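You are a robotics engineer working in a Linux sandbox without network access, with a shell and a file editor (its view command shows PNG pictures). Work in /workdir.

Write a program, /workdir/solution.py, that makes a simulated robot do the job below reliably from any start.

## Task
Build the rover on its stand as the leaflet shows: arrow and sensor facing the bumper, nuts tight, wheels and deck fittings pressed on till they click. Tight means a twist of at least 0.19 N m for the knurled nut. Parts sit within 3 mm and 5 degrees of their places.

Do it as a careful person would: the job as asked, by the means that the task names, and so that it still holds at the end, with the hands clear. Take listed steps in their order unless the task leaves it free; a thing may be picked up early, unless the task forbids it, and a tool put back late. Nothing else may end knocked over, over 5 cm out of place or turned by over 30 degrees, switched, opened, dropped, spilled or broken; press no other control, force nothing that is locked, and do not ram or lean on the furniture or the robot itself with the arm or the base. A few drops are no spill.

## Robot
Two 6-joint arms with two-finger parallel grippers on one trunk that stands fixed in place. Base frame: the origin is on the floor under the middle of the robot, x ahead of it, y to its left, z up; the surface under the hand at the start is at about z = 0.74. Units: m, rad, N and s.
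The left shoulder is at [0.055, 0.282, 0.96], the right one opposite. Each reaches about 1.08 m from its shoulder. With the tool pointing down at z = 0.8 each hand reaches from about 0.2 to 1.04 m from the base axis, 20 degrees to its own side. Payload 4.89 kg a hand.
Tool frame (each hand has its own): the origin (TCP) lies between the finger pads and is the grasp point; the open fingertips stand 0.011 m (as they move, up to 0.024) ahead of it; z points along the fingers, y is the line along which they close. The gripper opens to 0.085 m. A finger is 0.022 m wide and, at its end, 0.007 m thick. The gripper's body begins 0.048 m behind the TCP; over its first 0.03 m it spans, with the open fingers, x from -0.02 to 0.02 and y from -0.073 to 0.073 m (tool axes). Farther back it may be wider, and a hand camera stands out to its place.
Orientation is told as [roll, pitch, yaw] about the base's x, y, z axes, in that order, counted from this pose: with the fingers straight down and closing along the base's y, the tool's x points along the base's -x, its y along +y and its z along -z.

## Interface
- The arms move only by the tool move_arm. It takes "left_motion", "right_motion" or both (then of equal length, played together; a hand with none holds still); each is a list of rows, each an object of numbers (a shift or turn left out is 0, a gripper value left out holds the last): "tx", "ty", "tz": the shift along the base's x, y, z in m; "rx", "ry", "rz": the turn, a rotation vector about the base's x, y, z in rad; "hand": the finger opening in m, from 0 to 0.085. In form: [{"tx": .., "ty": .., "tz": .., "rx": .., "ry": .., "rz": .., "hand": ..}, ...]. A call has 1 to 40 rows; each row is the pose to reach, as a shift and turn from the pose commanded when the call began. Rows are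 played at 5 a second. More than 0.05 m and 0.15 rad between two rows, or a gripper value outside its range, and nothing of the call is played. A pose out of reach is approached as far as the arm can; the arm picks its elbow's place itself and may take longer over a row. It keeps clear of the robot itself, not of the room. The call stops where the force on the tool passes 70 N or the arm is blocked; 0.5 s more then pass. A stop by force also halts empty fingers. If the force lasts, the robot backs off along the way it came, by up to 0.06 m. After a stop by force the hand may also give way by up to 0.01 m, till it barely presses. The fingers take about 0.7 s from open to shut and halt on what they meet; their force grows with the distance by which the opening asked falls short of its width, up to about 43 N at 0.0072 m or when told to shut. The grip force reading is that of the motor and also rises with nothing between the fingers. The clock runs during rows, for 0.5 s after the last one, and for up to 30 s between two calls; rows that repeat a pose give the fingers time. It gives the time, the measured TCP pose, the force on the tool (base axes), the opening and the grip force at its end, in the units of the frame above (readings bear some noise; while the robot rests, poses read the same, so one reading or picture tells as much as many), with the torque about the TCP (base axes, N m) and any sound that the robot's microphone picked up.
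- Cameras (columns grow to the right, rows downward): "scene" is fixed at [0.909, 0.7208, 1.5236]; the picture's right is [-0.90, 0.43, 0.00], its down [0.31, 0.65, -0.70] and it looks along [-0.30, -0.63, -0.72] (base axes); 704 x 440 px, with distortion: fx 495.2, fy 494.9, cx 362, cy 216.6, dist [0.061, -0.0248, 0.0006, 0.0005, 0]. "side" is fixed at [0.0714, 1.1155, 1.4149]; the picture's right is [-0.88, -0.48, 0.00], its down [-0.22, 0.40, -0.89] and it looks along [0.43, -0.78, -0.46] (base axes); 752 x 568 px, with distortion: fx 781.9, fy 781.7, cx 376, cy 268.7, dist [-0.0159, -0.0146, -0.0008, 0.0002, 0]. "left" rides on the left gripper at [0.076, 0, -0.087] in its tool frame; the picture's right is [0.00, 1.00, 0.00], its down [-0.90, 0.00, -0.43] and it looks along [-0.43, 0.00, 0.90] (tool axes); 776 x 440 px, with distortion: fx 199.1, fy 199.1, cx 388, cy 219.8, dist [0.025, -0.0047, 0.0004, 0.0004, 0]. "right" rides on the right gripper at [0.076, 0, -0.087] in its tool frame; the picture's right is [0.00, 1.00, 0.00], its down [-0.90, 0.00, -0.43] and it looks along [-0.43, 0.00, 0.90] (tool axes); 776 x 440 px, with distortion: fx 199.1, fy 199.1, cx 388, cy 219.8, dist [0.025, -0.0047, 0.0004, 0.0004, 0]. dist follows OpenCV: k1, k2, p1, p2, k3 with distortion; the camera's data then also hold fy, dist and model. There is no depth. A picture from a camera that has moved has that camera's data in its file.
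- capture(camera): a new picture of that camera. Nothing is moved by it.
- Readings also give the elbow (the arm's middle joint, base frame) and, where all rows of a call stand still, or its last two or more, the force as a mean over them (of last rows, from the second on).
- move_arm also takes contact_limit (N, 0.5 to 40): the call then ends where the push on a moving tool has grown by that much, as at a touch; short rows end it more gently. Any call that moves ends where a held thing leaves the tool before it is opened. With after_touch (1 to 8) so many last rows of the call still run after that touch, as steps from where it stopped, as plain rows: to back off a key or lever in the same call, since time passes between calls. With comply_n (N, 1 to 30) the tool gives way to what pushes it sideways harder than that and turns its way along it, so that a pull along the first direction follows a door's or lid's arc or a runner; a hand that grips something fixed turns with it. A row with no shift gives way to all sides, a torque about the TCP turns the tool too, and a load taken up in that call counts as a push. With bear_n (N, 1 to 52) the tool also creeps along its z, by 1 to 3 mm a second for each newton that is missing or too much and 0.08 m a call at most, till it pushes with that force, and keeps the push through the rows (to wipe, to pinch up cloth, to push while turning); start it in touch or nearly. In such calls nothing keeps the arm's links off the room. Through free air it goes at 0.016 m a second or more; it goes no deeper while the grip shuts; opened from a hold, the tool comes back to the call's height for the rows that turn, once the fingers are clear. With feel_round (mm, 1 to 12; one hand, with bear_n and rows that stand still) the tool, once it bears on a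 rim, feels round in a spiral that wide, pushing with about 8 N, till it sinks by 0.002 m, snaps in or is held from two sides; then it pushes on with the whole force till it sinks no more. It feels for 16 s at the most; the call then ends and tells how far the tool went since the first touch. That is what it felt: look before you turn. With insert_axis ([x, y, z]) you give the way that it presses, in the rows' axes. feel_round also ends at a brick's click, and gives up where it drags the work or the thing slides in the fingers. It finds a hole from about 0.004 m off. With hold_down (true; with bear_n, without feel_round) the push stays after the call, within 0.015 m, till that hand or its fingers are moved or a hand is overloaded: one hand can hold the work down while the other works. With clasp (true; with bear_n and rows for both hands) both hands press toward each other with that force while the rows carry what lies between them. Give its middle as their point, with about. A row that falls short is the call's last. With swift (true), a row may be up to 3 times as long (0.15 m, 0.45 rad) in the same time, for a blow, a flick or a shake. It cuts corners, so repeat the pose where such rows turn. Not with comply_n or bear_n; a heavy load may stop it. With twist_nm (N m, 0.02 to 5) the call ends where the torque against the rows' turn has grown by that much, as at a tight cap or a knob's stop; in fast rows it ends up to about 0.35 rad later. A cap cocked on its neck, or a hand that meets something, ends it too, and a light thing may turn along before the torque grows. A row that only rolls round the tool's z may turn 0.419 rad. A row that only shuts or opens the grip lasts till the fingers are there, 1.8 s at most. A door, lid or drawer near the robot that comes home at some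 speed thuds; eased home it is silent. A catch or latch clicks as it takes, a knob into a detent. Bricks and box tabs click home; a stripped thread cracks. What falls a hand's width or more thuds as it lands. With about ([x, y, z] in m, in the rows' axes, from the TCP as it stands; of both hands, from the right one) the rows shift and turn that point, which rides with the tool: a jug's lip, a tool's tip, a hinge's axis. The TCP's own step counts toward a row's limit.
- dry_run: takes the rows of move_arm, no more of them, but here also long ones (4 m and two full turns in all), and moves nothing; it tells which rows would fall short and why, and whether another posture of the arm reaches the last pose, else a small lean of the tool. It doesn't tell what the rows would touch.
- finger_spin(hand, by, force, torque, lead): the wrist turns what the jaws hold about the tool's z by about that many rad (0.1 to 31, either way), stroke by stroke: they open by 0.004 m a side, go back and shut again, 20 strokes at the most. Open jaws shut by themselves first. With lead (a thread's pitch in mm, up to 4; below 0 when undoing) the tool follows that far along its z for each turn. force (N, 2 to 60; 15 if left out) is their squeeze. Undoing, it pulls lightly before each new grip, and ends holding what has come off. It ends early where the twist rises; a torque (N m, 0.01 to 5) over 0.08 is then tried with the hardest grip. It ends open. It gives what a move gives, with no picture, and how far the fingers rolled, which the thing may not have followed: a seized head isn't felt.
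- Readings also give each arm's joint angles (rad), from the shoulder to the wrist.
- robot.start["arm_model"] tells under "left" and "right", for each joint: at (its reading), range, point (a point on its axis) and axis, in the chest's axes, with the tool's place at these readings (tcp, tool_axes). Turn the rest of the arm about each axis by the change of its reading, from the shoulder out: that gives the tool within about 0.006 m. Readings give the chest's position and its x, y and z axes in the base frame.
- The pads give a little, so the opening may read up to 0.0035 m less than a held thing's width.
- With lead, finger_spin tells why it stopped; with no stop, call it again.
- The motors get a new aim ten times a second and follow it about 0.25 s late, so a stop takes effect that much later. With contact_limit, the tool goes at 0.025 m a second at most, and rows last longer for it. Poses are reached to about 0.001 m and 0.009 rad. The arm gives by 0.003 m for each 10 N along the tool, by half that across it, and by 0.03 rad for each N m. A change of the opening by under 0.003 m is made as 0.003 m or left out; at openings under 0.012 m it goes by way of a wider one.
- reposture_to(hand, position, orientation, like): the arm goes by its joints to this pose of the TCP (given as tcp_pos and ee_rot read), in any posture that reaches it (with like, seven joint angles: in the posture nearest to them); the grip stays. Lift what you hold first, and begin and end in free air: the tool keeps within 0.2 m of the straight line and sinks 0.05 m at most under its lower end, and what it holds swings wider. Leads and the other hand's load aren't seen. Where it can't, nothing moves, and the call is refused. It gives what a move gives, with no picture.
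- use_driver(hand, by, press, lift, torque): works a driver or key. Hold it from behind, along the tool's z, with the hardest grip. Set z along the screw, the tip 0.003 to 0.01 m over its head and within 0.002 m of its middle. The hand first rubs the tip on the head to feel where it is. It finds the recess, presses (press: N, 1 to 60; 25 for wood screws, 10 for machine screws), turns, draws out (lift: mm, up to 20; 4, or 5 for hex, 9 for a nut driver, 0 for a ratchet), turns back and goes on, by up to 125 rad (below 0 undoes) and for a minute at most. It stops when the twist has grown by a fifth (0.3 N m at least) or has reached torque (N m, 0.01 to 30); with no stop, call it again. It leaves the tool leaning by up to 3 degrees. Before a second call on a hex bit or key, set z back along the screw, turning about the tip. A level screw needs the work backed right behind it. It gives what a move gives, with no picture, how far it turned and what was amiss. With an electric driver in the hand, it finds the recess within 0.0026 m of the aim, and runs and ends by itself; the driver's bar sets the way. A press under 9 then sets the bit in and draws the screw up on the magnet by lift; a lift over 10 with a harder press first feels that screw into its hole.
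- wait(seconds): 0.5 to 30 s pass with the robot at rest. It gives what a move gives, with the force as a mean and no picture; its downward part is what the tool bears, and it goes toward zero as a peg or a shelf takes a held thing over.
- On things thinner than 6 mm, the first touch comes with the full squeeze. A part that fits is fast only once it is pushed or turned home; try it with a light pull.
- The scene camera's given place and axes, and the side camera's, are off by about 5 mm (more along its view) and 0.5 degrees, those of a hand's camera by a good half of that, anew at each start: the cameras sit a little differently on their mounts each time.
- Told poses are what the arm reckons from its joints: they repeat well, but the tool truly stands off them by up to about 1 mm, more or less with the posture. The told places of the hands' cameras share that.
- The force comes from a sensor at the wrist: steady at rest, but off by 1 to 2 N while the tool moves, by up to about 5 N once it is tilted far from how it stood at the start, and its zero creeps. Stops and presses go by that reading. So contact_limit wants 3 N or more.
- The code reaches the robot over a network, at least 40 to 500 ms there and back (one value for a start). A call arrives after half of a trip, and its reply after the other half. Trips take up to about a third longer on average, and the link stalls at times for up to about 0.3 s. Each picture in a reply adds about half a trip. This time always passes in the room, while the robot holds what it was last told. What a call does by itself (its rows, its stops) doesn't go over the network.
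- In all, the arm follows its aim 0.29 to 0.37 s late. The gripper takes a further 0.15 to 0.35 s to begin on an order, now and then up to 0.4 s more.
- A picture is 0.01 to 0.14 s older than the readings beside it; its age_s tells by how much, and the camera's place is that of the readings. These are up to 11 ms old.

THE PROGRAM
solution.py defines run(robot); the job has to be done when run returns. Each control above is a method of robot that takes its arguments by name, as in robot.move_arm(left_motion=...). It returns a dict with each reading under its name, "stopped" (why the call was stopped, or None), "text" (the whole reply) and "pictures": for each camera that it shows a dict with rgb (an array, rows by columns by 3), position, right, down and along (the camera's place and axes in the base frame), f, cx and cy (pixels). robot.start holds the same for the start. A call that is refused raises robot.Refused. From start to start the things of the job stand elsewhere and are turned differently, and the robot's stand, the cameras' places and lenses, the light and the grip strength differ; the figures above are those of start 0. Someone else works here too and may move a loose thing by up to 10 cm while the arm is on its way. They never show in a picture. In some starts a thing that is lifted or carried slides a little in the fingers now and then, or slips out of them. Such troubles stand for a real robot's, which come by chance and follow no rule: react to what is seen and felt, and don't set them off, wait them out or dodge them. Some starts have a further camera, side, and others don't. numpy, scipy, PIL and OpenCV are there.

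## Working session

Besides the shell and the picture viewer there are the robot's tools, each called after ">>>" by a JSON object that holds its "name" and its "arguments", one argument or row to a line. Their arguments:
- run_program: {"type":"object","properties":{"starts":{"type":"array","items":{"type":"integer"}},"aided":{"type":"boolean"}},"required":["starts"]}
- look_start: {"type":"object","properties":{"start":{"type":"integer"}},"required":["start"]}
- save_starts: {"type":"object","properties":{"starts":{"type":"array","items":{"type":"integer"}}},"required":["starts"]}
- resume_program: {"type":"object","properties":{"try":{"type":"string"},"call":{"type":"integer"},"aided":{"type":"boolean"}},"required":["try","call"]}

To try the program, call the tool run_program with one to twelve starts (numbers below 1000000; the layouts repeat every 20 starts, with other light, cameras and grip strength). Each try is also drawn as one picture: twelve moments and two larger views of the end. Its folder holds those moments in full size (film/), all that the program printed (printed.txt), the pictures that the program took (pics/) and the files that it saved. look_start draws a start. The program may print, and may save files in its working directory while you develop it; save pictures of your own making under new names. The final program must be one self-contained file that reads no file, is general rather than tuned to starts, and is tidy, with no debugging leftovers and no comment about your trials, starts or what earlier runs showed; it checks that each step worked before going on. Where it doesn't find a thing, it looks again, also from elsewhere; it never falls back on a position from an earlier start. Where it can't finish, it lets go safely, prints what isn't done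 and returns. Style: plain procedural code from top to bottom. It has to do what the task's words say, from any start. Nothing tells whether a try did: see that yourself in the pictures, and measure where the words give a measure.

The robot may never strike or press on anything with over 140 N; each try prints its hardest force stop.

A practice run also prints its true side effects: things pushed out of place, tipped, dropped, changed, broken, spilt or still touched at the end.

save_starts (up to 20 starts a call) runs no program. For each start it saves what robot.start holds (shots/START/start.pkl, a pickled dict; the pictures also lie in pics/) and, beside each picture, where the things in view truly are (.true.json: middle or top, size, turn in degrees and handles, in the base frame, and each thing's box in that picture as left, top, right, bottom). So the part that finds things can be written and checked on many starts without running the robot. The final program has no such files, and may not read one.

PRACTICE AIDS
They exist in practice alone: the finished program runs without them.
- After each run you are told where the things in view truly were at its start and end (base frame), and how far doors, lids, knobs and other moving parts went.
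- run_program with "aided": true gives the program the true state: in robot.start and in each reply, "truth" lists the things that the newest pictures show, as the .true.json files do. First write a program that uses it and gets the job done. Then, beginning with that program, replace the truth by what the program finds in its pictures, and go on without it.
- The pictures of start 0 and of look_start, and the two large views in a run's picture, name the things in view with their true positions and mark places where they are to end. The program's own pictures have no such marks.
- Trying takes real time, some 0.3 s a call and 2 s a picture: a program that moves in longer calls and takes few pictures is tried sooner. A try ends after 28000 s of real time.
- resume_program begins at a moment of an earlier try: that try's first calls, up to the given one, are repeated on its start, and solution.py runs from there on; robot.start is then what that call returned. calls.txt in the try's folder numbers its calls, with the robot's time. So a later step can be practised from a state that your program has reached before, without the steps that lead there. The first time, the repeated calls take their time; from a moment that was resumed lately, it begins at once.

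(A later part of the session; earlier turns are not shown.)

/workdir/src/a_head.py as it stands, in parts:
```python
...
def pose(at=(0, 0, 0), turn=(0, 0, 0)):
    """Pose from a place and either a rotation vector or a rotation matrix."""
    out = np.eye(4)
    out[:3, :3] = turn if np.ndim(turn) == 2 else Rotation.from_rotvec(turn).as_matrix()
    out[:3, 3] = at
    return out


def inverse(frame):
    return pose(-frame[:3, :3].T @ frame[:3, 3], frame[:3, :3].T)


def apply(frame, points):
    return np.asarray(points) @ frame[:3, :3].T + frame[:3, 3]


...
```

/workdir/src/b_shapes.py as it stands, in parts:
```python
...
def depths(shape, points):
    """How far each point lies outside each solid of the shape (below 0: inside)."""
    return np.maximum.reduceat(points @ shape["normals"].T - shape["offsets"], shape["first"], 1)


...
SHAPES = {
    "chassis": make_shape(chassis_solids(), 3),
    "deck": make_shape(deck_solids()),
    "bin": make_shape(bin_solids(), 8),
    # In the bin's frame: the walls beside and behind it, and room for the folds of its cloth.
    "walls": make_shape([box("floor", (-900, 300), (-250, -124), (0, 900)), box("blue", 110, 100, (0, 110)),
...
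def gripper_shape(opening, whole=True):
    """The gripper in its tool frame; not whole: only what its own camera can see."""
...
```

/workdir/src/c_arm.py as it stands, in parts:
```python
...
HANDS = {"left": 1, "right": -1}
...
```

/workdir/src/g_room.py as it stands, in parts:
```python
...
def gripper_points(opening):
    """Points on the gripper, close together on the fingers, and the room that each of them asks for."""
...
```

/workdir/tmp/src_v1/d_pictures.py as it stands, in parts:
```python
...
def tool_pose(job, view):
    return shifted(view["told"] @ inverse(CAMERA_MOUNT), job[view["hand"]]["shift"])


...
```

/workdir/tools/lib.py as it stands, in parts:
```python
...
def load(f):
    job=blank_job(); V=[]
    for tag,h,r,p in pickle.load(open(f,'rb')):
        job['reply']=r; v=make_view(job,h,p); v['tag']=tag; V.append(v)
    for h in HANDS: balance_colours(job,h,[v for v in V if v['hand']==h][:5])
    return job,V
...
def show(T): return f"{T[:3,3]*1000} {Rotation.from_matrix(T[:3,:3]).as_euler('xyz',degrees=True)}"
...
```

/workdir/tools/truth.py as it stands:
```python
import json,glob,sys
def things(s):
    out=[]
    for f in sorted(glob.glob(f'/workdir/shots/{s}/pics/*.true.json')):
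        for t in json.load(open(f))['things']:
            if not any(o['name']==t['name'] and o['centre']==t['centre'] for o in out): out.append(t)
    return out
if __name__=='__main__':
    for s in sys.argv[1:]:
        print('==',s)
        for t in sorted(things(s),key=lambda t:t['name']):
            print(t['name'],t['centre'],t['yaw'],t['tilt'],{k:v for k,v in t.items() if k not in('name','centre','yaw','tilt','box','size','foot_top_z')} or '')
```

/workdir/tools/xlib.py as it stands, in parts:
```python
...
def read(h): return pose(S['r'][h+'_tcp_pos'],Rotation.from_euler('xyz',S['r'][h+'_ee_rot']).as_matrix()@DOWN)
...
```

```bash
cd /workdir/runs; for r in 018_start0 018_start4 018_start14 015_start6; do echo "#### $r"; cut -c1-260 $r/trace.txt | awk '/== deck 0/{f=1} /== board 0|== front nut 0/{f=0} f' | awk '/line_up/{f=1} f' | head -42; done; awk '/== board 0/{f=1} f' 018_start14/trace.txt | grep -v "^          " | grep -v "move_arm.*contact F" | cut -c1-220 | head -60
```

```text
#### 018_start0
[85|170]  line_up True grip change [-0.6  0.4 -0.2][ 0.5 -0.3 -0. ] [1.11, 1.11] w 0.056
[88|178]  move_arm left {'contact_limit': 5} | stopped in row 18 (left hand): contact F [0.1, -0.2, 0.0] w 0.056
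[88|178]  approach left short 6.1 off [ 0.4 -0.3  6.1][0.1 0.5 0.2] F [ 0.1 -0.2  0. ]
[95|185]  press/ease 0.004076805662986483 
          [-0.1  0.   0.4][ 0.3 -0.2  2.2] 
          [-0.1  0.   0.1][0.7 0.  3.7] 
          [-0.1  0.  -0.3][ 1.  -0.7  5.7] 
          [-0.2  0.  -0.4][ 0.5 -0.3  5.6] 
          [-0.2 -0.3 -0.5][-0.1  0.5  6.8] 
          [-0.1 -0.3 -0.5][-0.3  0.5  7. ] 
          [-0.1  0.2 -0.2][ 0.1 -1.2  4.8]
[103|201]  rover True 0.65 [ 0.2 -0.3 -0.1][ 0.  -0.   0.1] helper [-0.2  0.3 -0.7]
[103|201]  line_up True grip change [-0.  0. -0.][ 0.   0.2 -0. ] [1.1, 1.1] w 0.056
[106|208]  move_arm left {'contact_limit': 5} | stopped in row 19 (left hand): contact F [0.3, 0.2, 0.0] w 0.056
[106|208]  approach left short 1.4 off [0.1 0.1 1.4][ 0.3 -0.2  0.2] F [0.3 0.2 0. ]
[114|217]  refit deck True 1.51 [650.7  90.1 800.8][-0.1  0.   0.2] moved [-0.2 -0.2 -0.2]
[114|217]  seated deck True [-0.2 -0.1  0.1][-0.1 -0.1  0.2]
#### 018_start4
[85|178]  line_up True grip change [-0.4 -0.1 -0.2][-0.2  0.2  0. ] [1.06, 1.05] w 0.056
[88|185]  move_arm left {'contact_limit': 5} | stopped in row 18 (left hand): contact F [0.0, 0.1, -0.9] w 0.056
[88|185]  approach left short 5.9 off [-0.  -0.4  5.9][0.3 0.4 0.1] F [ 0.   0.1 -0.9]
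[95|194]  press/ease 0.000292779259927459 
          [0.7 0.2 0.7][-0.4 -0.4  0.7] 
          [ 0.3  0.2 -1. ][-0.3  0.1  0.2] 
          [ 0.3  0.2 -1.1][-0.1  0.2  0.1] 
          [ 0.3  0.  -2.3][-0.4 -0.1 -0.2] 
          [ 0.4  0.1 -3.6][-0.3 -0.4  0.1] 
          [ 0.4  0.1 -4.1][-0.2 -0.2  2.1] 
          [ 0.4  0.1 -4. ][-0.2 -0.5  1.2]
[103|204]  refit deck True 1.51 [651.  -10.9 800.9][-0.1 -0.1  0.1] moved [ 0.1 -0.2 -0.7]
[103|204]  seated deck True [ 0.2 -0.4  0. ][-0.1 -0.2  0.1]
#### 018_start14
[85|190]  line_up True grip change [ 0.2  0.1 -0.5][-0.2 -0.1  0.1] [1.11, 1.11] w 0.0559
[88|197]  move_arm left {'contact_limit': 5} | stopped in row 18 (left hand): contact F [-0.1, 0.7, -0.5] w 0.0559
[88|197]  approach left short 5.5 off [ 0.1 -0.1  5.5][0.1 0.5 0.2] F [-0.1  0.7 -0.5]
[96|207]  press/ease 0.0024613724516946195 
          [0.1 0.  0.1][0.2 0.  0. ] 
          [-0.2  0.  -0.5][0.  0.2 1. ] 
          [-0.1  0.  -0.8][0.9 0.2 2.7] 
          [-0.2 -0.1 -1.4][1.5 0.4 4.5] 
          [-0.3 -0.1 -1.4][1.  0.6 4.7] 
          [ 0.1 -0.3 -1.4][-0.7  1.1  5.9] 
          [ 0.2 -0.3 -1.5][0.3 0.9 7.7] 
          [ 0.2 -0.3 -1.4][0.8 0.7 6.1]
[104|218]  refit deck True 1.50 [649.7 139.6 803.7][1.5 2.1 0.1] moved [ 0. -0. -0.]
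[104|218]  seated deck False [-0.1 -0.6  3. ][1.3 2.  0. ]
[104|218] == deck 1 real 338s
[111|232]  refit deck True 1.46 [650.  140.1 804.9][1.2 2.  0.1] moved [0.3 0.5 1.1]
[111|232]  plan right deck seat least 0.8 cost 0.11 w 56 pick spin 0 lean 2 room [12.] place spin 0 lean 0 room [12.] grip [-0.   0.   3.9] 0.1s
[116|243]  approach right short -0.2 off [ 0.8 -0.2 -0.2][ 0.1 -0.2 -0.1] F [-0.2  0.2  0.2]
[119|248]  pick True w 0.0559
[126|262]  rover True 0.75 [-0.   0.6  1.2][0. 0. 0.] helper [ 0.2  0.7 -0.8]
[126|262]  line_up True grip change [ 0.9  0.3 -0.1][ 0.1  0.3 -0.1] [1.3, 1.3] w 0.0559
[129|270]  approach right short 1.4 off [0.8 0.5 1.4][-0.1 -0.1  0.1] F [-0.9 -0.6  2.1]
[137|280]  refit deck True 1.52 [650.2 141.2 801.7][ 0.  -0.1  0. ] moved [ 0.2 -0.1  1.5]
[137|280]  seated deck True [ 0.3  0.4 -0.1][-0.  -0.1 -0. ]
#### 015_start6
[253|458]  line_up True grip change [ 0.1  0.4 -0.9][-0.1 -0.1 -0.2] [np.float64(1.12), np.float64(1.12)] w 0.0561
[256|466]  move_arm left {'contact_limit': 5} | stopped in row 19 (left hand): the force on the tool changed by as much as was asked; the commanded pose now lies on the row's line, as far along as the tool got F [-0.6, 0.3, -0.1] w 0.0561
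[256|466]  approach left short 4.1 off [ 0.4 -0.4  4.1][-0.2  0.3  0.2] F [-0.6  0.3 -0.1]
[257|474]  move_arm left {'bear_n': 8, 'feel_round': 3, 'insert_axis': [-0.0017575771206788592, -0.0009922677955522899, -0.9999979632024414]} | the left tool went since the first touch: [-0.0021, 0.0, -0.0033] stopped in row 2 (left hand): it sank and bears ag
[265|482]  rover True 0.61 [-0.7 -0.5 -0.7][-0.  -0.1  0.1]
[265|482]  refit deck True 1.38 [648.5 140.3 800.6][ 0.1 -0.   0.1] moved [0.  0.  0.2]
[265|482]  seated deck True [-0.5 -0.1  0.4][ 0.2 -0.1 -0. ]
[137|280] == board 0 real 427s
[143|290]  refit board True 1.11 [787.7 -34.1 760.2][-0.9  0.7 -0.6] moved [ 0.4 -0.1 -0.2]
[143|290]  plan right board seat least 0.8 cost 0.55 w 49 pick spin -1 lean 1 room [6.2] place spin 0 lean 0 room [4.4] grip [ 0.   0.  24.1] 4.2s
[148|305]  approach right short -0.3 off [ 0.4  0.5 -0.3][ 0.1 -0.2 -0.2] F [ 0.5 -0.4  0.6]
[151|310]  pick True w 0.0499
[156|321]  travel failed left [787.8  23.  768.4][-180.    60.2   90. ] at [787.9  23.2 770.7][-179.9   59.1   90.4]
[168|354]  rover True 0.81 [-0.1  0.  -0.1][0.  0.1 0. ] helper [ 0.7  0.5 -0.4]
[168|354]  line_up True grip change [0.3 0.  0.2][-0.1  0.5 -0. ] [1.07, 1.06] w 0.0499
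[171|362]  approach right short 8.6 off [0.6 0.1 8.6][-0.   0.3  0.2] F [0.4 0.1 1.7]
[183|377]  move_arm right {} | heard: snap F [1.9, 0.5, 10.1] w 0.0499
[184|378]  press/ease -0.0015968273352147907 
[208|409]  press/ease False 
[216|423]  rover True 0.41 [-0.5  0.5  0.2][ 0.  0. -0.] helper [ 0.7  0.5 -0.2]
[216|423]  line_up True grip change [-0.2 -0.  -4.4][-0.   1.7 -0.1] [0.7, 0.99] w 0.0499
[216|423]  put_aside
[221|433]  approach right short 11.0 off [-0.1  0.  11. ][ 0.1  0.  -0.2] F [-0.5 -0.1  0.4]
[223|436] == board 1 real 719s
[229|443]  refit board True 1.09 [462.8  71.  755. ][ 0.1  0.7 -0.6] moved [-1.4  0.1  0.8]
[229|443]  plan right board seat least 0.8 cost 0.57 w 49 pick spin -1 lean 1 room [12.] place spin 0 lean 0 room [4.4] grip [ 0.   0.  24.1] 0.2s
[234|453]  approach right short -0.1 off [ 0.1  0.4 -0.1][-0.2  0.   0.2] F [0.1 0.3 0.4]
[237|458]  pick True w 0.0499
[244|471]  rover True 0.43 [ 0.2 -0.1  0.3][0.  0.  0.1] helper [ 0.6  0.7 -0.2]
[244|471]  line_up True grip change [-0.5  0.1  0.1][ 0.1 -1.8 -0.1] [1.08, 1.07] w 0.0499
[247|476]  approach right short 24.1 off [ 0.5  0.3 24.1][ 0.   0.  -0.2] F [-0.5 -0.3  0.6]
[253|486]  rover True 0.39 [-0.1 -0.1 -0.4][-0.  0. -0.] helper [0.8 1.  0. ]
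[253|486]  line_up True grip change [ 0.   0.1 -0.1][ 0.   0.2 -0.2] [1.05, 1.06] w 0.0499
[255|490]  approach right short 24.6 off [ 0.5  0.3 24.6][ 0.   0.2 -0.2] F [0.6 0.3 0.5]
[261|500]  rover True 0.40 [ 0.1  0.1 -0. ][-0.  0.  0.] helper [0.7 1.1 0.1]
[261|500]  line_up True grip change [-0.2 -0.   0.2][ 0.  -0.2 -0.2] [1.05, 1.05] w 0.0499
[263|504]  approach right short 24.1 off [ 0.4  0.3 24.1][ 0.1 -0.   0. ] F [-0.3  0.2  0.3]
[269|514]  rover True 0.40 [ 0.1 -0.   0.1][-0.   0.  -0.1] helper [1.  1.1 0.3]
[269|514]  line_up True grip change [ 0.1  0.  -0.2][-0.1  0.4 -0.1] [1.09, 1.09] w 0.0499
[271|517]  approach right short 24.4 off [-0.1  0.2 24.4][ 0.1 -0.2  0. ] F [-0.1  0.2  0.4]
[272|519]  put_aside
[275|523]  move_arm right {} | heard: pop F [-0.1, 0.2, 0.0] w 0.0499
[276|525]  approach right short 21.8 off [ 0.6  0.1 21.8][-0.1 -0.  -0.2] F [0.  0.4 0.1]
[278|529]  search board [465.8  70.5 829.3]
[286|536]  find board [(np.float64(1.21), array([468.8,  69. , 762. ]))]
[292|545]  refit board True 1.04 [468.8  68.9 757.3][ 2.1  2.5 -1.8] moved [0.2 0.  0.4]
[292|545] == board 2 real 900s
[298|555]  refit board True 0.97 [468.9  68.8 757.3][ 1.3  0.5 -0.9] moved [ 0.1 -0.  -0. ]
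[298|555]  plan right board seat least 0.8 cost 0.63 w 49 pick spin -1 lean 1 room [12.] place spin 1 lean 0 room [4.4] grip [ 2.5  0.  24.1] 0.3s
[303|565]  approach right short -0.1 off [-0.1  0.2 -0.1][-0.1  0.1 -0.1] F [0.  0.1 0.7]
[306|570]  pick True w 0.0499
[313|581]  rover True 0.44 [ 0.2  0.2 -0.2][-0.  -0.   0.1] helper [0.9 1.1 0.4]
[313|581]  line_up True grip change [ 1.   0.  -0.5][-0.2  0.2 -0. ] [0.92, 0.93] w 0.0499
[316|589]  approach right short 0.3 off [ 0.2 -0.4  0.3][-0.3 -0.1  0. ] F [-0.1  0.3  0.1]
[346|627]  press/ease False 
[353|640]  rover True 0.44 [ 0.4 -0.1 -0.1][-0.  0. -0.] helper [0.6 1.  0.1]
[353|640]  line_up True grip change [-2.5  0.1 -2. ][ -0.1 -15.6  -0.1] [0.89, 1.01] w 0.0499
[353|640]  put_aside
[358|649]  approach right short 13.9 off [-0.3  0.5 13.9][ 0.1 -0.   0.1] F [0.3 0.2 1.4]
[360|652] == board 3 real 1050s
[366|659]  refit board True 1.04 [464.1  70.8 757.5][-0.8  1.  -0.2] moved [-0.8 -0.5  0.4]
[366|659]  plan right board seat least 0.8 cost 0.58 w 49 pick spin -0 lean 1 room [12.] place spin 1 lean 0 room [4.4] grip [ 0.   0.  24.1] 0.2s
[371|668]  approach right short 0.4 off [ 0.3 -0.2  0.4][0.  0.  0.2] F [0.  0.3 0.5]
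[374|674]  pick True w 0.0499
[381|685]  rover True 0.44 [0.2 0.2 0. ][-0. -0.  0.] helper [0.7 1.  0.2]
[381|685]  line_up True grip change [-0.7 -0.   1.5][-0.5  1.   0.4] [0.94, 0.93] w 0.0499
[384|693]  approach right short -0.4 off [ 0.2  0.3 -0.4][-0.2  0.2 -0.1] F [0.  0.3 0.1]
```

```bash
cd /workdir; ls runs/018_start12/sheet* runs/018_start0/sheet*; python3 - <<'E'
import cv2,numpy as np
a=cv2.imread('/workdir/runs/018_start12/sheet_0262_board.jpg'); print(a.shape)
ims=[cv2.imread(f'/workdir/runs/018_start{s}/tabs_2.png') for s in (0,12,14)]
ims=[cv2.resize(i[120:320,288:488],(480,480),interpolation=cv2.INTER_CUBIC) for i in ims]
cv2.imwrite('/workdir/tmp/a.png',np.vstack([a[-480:],np.hstack(ims)]))
E
```

```text
runs/018_start0/sheet_0064_deck.jpg
runs/018_start0/sheet_0114_board.jpg
runs/018_start0/sheet_0191_sensor.jpg
runs/018_start0/sheet_0212_sensor.jpg
runs/018_start0/sheet_0258_antenna.jpg
runs/018_start0/sheet_0333_antenna.jpg
runs/018_start0/sheet_0377_antenna.jpg
runs/018_start0/sheet_0411_antenna.jpg
runs/018_start0/sheet_0499_antenna.jpg
runs/018_start0/sheet_0513_antenna.jpg
runs/018_start0/sheet_0591_antenna.jpg
runs/018_start12/sheet_0064_deck.jpg
runs/018_start12/sheet_0096_board.jpg
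runs/018_start12/sheet_0199_board.jpg
runs/018_start12/sheet_0262_board.jpg
runs/018_start12/sheet_0329_sensor.jpg
runs/018_start12/sheet_0344_sensor.jpg
runs/018_start12/sheet_0356_sensor.jpg
runs/018_start12/sheet_0381_sensor.jpg
runs/018_start12/sheet_0426_antenna.jpg
runs/018_start12/sheet_0499_antenna.jpg
runs/018_start12/sheet_0543_antenna.jpg
runs/018_start12/sheet_0587_antenna.jpg
runs/018_start12/sheet_0631_antenna.jpg
runs/018_start12/sheet_0675_antenna.jpg
runs/018_start12/sheet_0719_antenna.jpg
runs/018_start12/sheet_0763_antenna.jpg
(480, 1440, 3)
```

View /workdir/tmp/a.png

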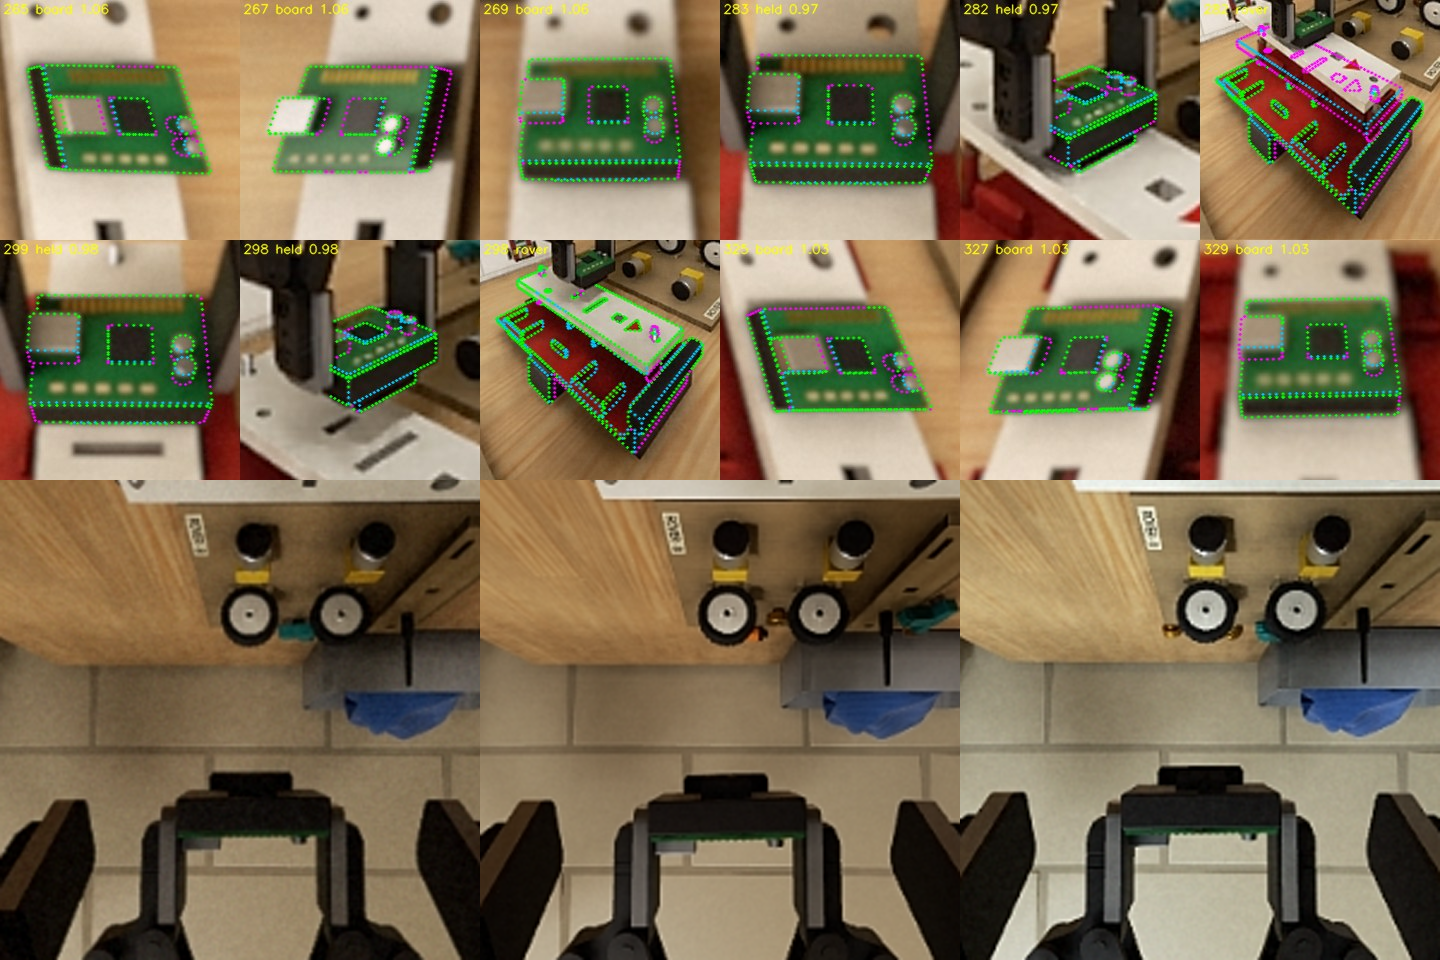

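```bash
cd /workdir; python3 - <<'E'
import pickle,numpy as np
s=pickle.load(open('shots/0/start.pkl','rb'))
np.set_printoptions(suppress=True,precision=3,linewidth=200)
for k,v in s['arm_model']['left'].items(): print(k,np.array(v))
E
grep -h "travel failed\|out of reach" runs/015_start6/trace.txt runs/017_start6/trace.txt runs/018_start12/trace.txt runs/018_start0/trace.txt| cut -c1-260 | head -40; cat tmp/plan1.py
```

```text
at [0.034 0.163 0.    1.724 1.887 1.571 0.034]
range [[-2.967  2.967]
 [-1.658  1.955]
 [ 0.     0.   ]
 [ 0.035  2.862]
 [-1.152  4.765]
 [-2.967  2.967]
 [-3.054  3.054]]
point [[0.06  0.42  0.   ]
 [0.055 0.282 0.   ]
 [0.055 0.282 0.   ]
 [0.129 0.411 0.419]
 [0.501 0.398 0.297]
 [0.497 0.271 0.297]
 [0.597 0.268 0.198]]
axis [[ 0.     0.    -1.   ]
 [ 0.034  0.999  0.   ]
 [ 0.     0.     0.   ]
 [ 0.034  0.999  0.   ]
 [-0.034 -0.999  0.   ]
 [ 0.999 -0.034  0.   ]
 [-0.     0.     1.   ]]
slides [False False False False False False False]
tcp [0.597 0.268 0.056]
tool_axes [[-1. -0. -0.]
 [-0.  1. -0.]
 [ 0. -0. -1.]]
[284|516]  move_arm left {} | left hand out of reach, approached as far as the arm can: row 11 (row 11: the arm would meet the robot's body; short by 0.019 m and 0.07 rad) F [-1.3, -2.1, -0.3] w 0.0852
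[285|517]  move_arm left {} | left hand out of reach, approached as far as the arm can: row 1 (row 1: the arm would meet the robot's body; short by 0.019 m and 0.07 rad) F [-1.3, -2.0, -0.3] w 0.0852
[286|518]  move_arm left {} | left hand out of reach, approached as far as the arm can: row 1 (row 1: the arm would meet the robot's body; short by 0.019 m and 0.07 rad) F [-1.5, -2.0, -0.3] w 0.0852
[286|518]  travel failed left [429.2 200.3 985.2][180.   57.3 157.1] at [430.6 219.4 986.2][-178.3   53.8  159.3]
[542|1260]  move_arm left {} | left hand out of reach, approached as far as the arm can: row 10 (row 10: the arm would meet the other arm; short by 0.024 m and 0.087 rad) F [-0.1, 0.1, -0.7] w 0.0645
[543|1260]  move_arm left {} | left hand out of reach, approached as far as the arm can: row 1 (row 1: the arm would meet the other arm; short by 0.029 m and 0.122 rad) F [-0.1, 0.3, -0.7] w 0.0645
[544|1261]  move_arm left {} | left hand out of reach, approached as far as the arm can: row 1 (row 1: the arm would meet the other arm; short by 0.029 m and 0.122 rad) F [-0.1, 0.2, -0.8] w 0.0645
[544|1261]  travel failed left [703.1 211.5 830.4][180.    0.   89.8] at [ 629.2  298.3 1010.2][180.   -0.2 116.2]
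[116|244]  travel failed left [787.7 -78.4 768.3][-180.    60.2   90. ] at [787.9 -78.  771. ][180.   58.9  90.2]
[134|258]  travel failed left [787.8 -27.7 767.5][-180.    60.2   90. ] at [787.6 -27.5 770.6][179.9  58.7  90.1]
[394|730]  travel failed right [692.9 108.3 864.5][-179.8   -0.1 -171.7] at [693.  108.3 939.9][-180.    -0.1 -171.6]
exec(open('/workdir/tools/lib.py').read())
def setup(s):
    arms,th,f=pickle.load(open(f'tmp/boot{s}.pkl','rb'))
    class R: start=pickle.load(open(f'shots/{s}/start.pkl','rb'))
    job=start_job(R); job['things']=[make_thing(k,p if k!='nut' or p[2,2]>-0.3 else p@pose(turn=X*np.pi)) for k,p in th]; job['chassis']=job['things'][0]; C=job['chassis']['pose'][:3,3]
    add_trays(job); B=pose((C[0]+.23,C[1]-.587,TABLE)); job['things']+=[make_thing('bin',B),make_thing('walls',B),make_thing('leaflet',pose((C[0]+.22,C[1],TABLE)))]
    PARK={h:list(joints_at(job,h,upright((0.45,C[1]+HANDS[h]*0.37,1.0)))) for h in HANDS}; job['reply']=dict(job['reply'],**{h+'_joint angles':PARK[h] for h in HANDS})
    return job
def tell(job,part,r,tag,t):
    oth=without(job['things'],part)
    print(tag,r and f"cost {r['cost']:.2f} w {r['width']*1000:.0f} pick {tilt(r['start'] @ r['grasp'])} room {clearance(oth,[r['start']@r['grasp']],r['width']+SPREAD)*1000} place {tilt(r['goal'] @ r['grasp'])} room {clearance(oth,[r['goal']@r['grasp']],r['width']+SPREAD)*1000} grip {inverse(r['grasp'])[:3,3]*1000} up {r['goal'][2,:3]}",f'{time.time()-t:.1f}s')
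if __name__=='__main__':
  for s in map(int,sys.argv[1:]):
    job=setup(s); print('==',s)
    for step in job['steps']:
        seat=seat_of(job,step); part=min(loose_parts(job,step['kind']),key=lambda p:length(centre_of(p)-seat[:3,3]))
        for n in range(5):
            t=time.time(); r=plan_move(job,part,seat)
            if not r: print(step['name'],'NO PLAN',f'{time.time()-t:.1f}s'); break
            if r['cost']>0.75 or n or not r['to seat']: tell(job,r['part'],r,f"{step['name']} {r['hand']} {'' if r['to seat'] else 'REST '+r['part']['kind']} least {job['least room']*1000:.1f}",t)
            if r['to seat']: break
            r['part']['pose']=shifted(r['goal'],-Z*0.002)
        part['pose']=seat; step['part']=part
```

```bash
cd /workdir; cat > tmp/v1.py <<'E'
exec(open('/workdir/tools/lib.py').read())
import cv2
a=cv2.imread('runs/018_start12/sheet_0329_sensor.jpg')[:240,:720]
fs=sorted(glob.glob('runs/018_start12/pics/*_right.png')); 
V=pickle.load(open('runs/018_start12/views.pkl','rb')); n=[i for i,v in enumerate(V) if v['call'] in (336,338,339,340,341)]
print([V[i]['call'] for i in n], len(V), len(glob.glob('runs/018_start12/pics/*.png')))
fs=sorted(glob.glob('runs/018_start12/pics/*.png'),key=lambda f:int(f.split('/')[-1].split('_')[0])); fs=[f for f in fs if not f.split('/')[-1].startswith('000')]
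print([fs[i] for i in n])
ims=[cv2.resize(cv2.imread(fs[i])[100:400,238:538],(720,720),interpolation=cv2.INTER_CUBIC)[::-1,::-1] for i in (n[0],n[-1])]
cv2.imwrite('tmp/a.png',np.vstack([np.hstack(ims),np.hstack([a,a*0])]))
E
OMP_NUM_THREADS=1 python3 tmp/v1.py
```

```text
[336, 340] 186 190
['runs/018_start12/pics/377_right.png', 'runs/018_start12/pics/382_right.png']
```

View /workdir/tmp/a.png

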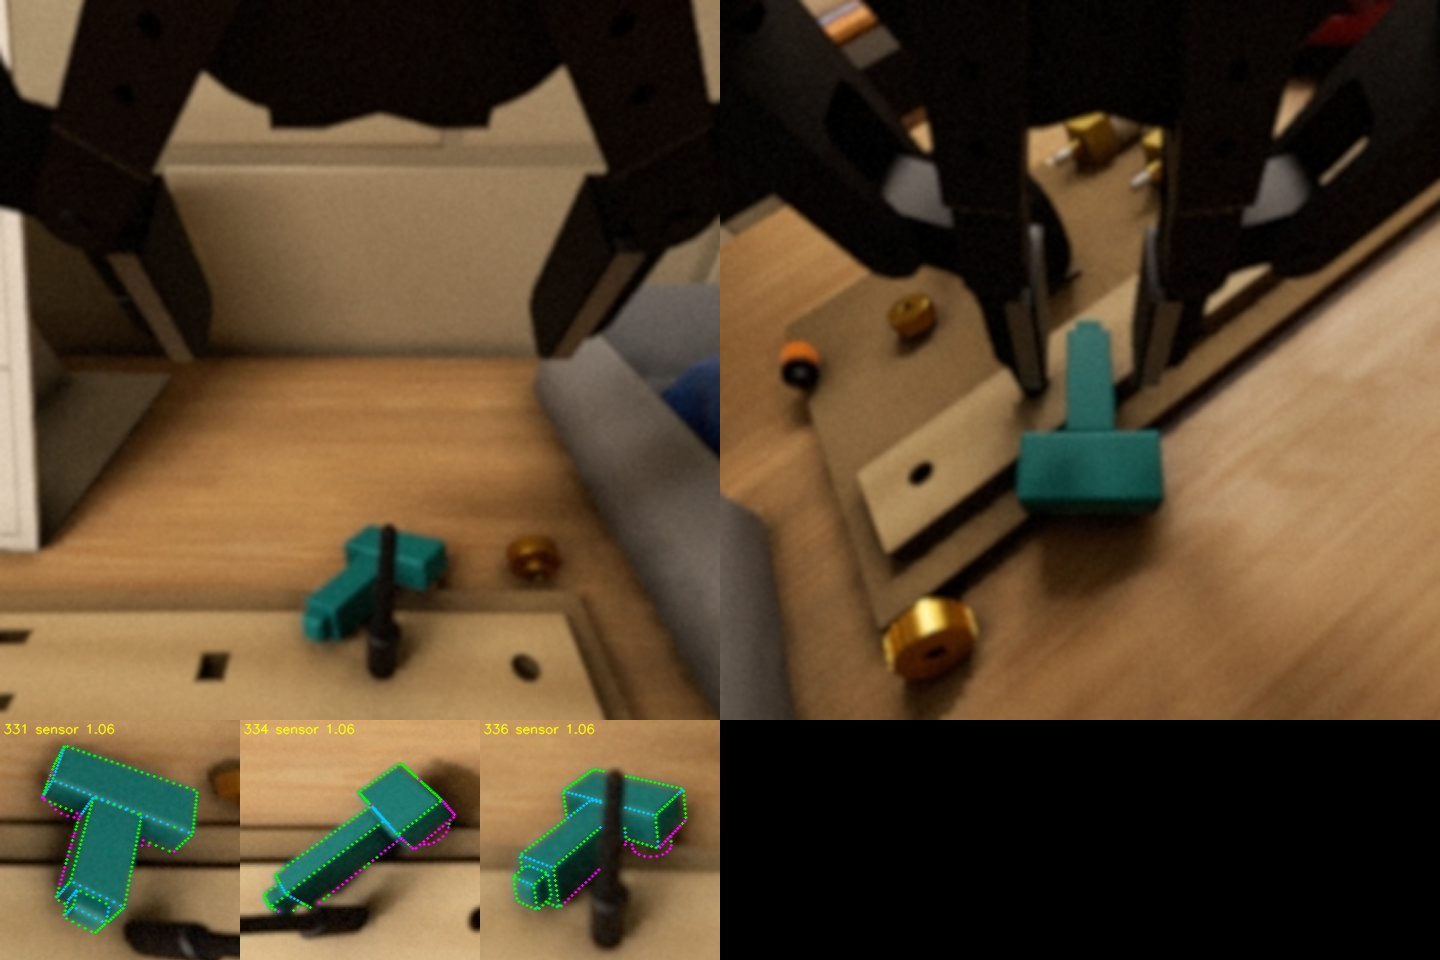

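```bash
cd /workdir; cat > tmp/v2.py <<'E'
exec(open('/workdir/tools/lib.py').read())
def restore(f):
    job = pickle.load(open(f, "rb"))
    for t in job["things"] + [job[h]["held"] for h in HANDS if job[h]["held"]]: t["shape"] = SHAPES[t["kind"]]
    return job
job=restore('runs/018_start12/state_0344_sensor.pkl')
V=pickle.load(open('runs/018_start12/views.pkl','rb'))
for call in (340,352):
  v=[v for v in V if v['call']==call][0]; T=tool_pose(job,v)
  for ahead in (0.0252,0.04):
    tool=T@pose((0,0,ahead)); P,M=gripper_points(0.0235); print(show(tool))
    for t in job['things']:
        L=apply(inverse(t['pose']),apply(tool,P)); g=depths(t['shape'],L).min(1); i=g.argmin()
        if g[i]<0.025:
            S=apply(inverse(tool)@t['pose'],t['shape']['skin']); d=depths(gripper_shape(0.0235),S).min(1); j=d.argmin()
            print('  ',t['kind'],f'{g[i]*1000:.1f}',P[i]*1000,'| thing pt',f'{d[j]*1000:.1f}',S[j]*1000)
E
OMP_NUM_THREADS=1 python3 tmp/v2.py; grep -n "^\[34[0-4]\|^\[35[2-6]" runs/018_start12/trace.txt | cut -c1-200; sed -n 340,345p runs/018_start12/calls.txt | cut -c1-200
```

```text
[ 834.79 -281.15  794.95] [161.    12.89 -38.27]
   right tray 13.2 [ -9.17 -12.    24.16] | thing pt 17.1 [-26.78 -16.24  41.3 ]
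   antenna 13.0 [-11.    25.5   17.66] | thing pt 9.3 [-20.32  27.69  32.07]
   sensor 0.5 [ 11.   -19.    24.16] | thing pt 1.3 [ 11.52 -18.12  25.44]
[ 829.35 -283.    781.31] [161.    12.89 -38.27]
   right tray 3.9 [  1.83 -19.    24.16] | thing pt 5.8 [ -2.93 -17.93  29.92]
   antenna 8.0 [-11.    19.    24.16] | thing pt 6.4 [-17.1   21.16  30.53]
   sensor 0.5 [ 11.   -22.25   9.28] | thing pt 0.5 [ 11.52 -21.12  10.64]
[ 834.06 -280.96  795.42] [-161.18  -12.53  141.74]
   right tray 13.5 [11.   17.25 24.16] | thing pt 17.2 [26.28 16.45 41.39]
   antenna 12.3 [ 11.   -25.5   17.66] | thing pt 8.7 [ 19.68 -27.44  32.06]
   sensor 1.1 [-11.    19.    24.16] | thing pt 1.5 [-12.24 -17.55  25.66]
[ 828.71 -282.83  781.75] [-161.18  -12.53  141.74]
   right tray 4.2 [-5.5  19.   24.16] | thing pt 6.0 [16.15 13.36 30.13]
   antenna 7.4 [ 11.   -19.    24.16] | thing pt 6.0 [ 17.02 -23.74  28.36]
   sensor 1.1 [-11.    22.25   9.28] | thing pt 1.1 [-12.1   21.45  10.97]
170:[342|641]  move_arm right {'contact_limit': 8} | stopped in row 9 (right hand): contact F [0.6, -0.1, 1.2] w 0.0236
171:[342|641]  approach right short 14.8 off [ 5.8  2.1 13.5][-0.1 -0.3  0.2] F [ 0.6 -0.1  1.2]
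172:[344|644]  pick False w 0.0316
173:[344|644] == sensor 1 real 1096s
176:[354|670]  move_arm right {'contact_limit': 8} | stopped in row 9 (right hand): contact F [1.0, 0.0, 1.5] w 0.0236
177:[354|670]  approach right short 14.8 off [ 5.3  2.1 13.7][-0.1 -0.1 -0.2] F [1.  0.  1.5]
178:[356|674]  pick False w 0.0316
179:[356|674] == sensor 2 real 1141s
340 636.5 s capture
341 638.1 s move_arm
342 640.8 s move_arm
343 642.3 s move_arm
344 644.2 s move_arm
345 648.6 s move_arm
```

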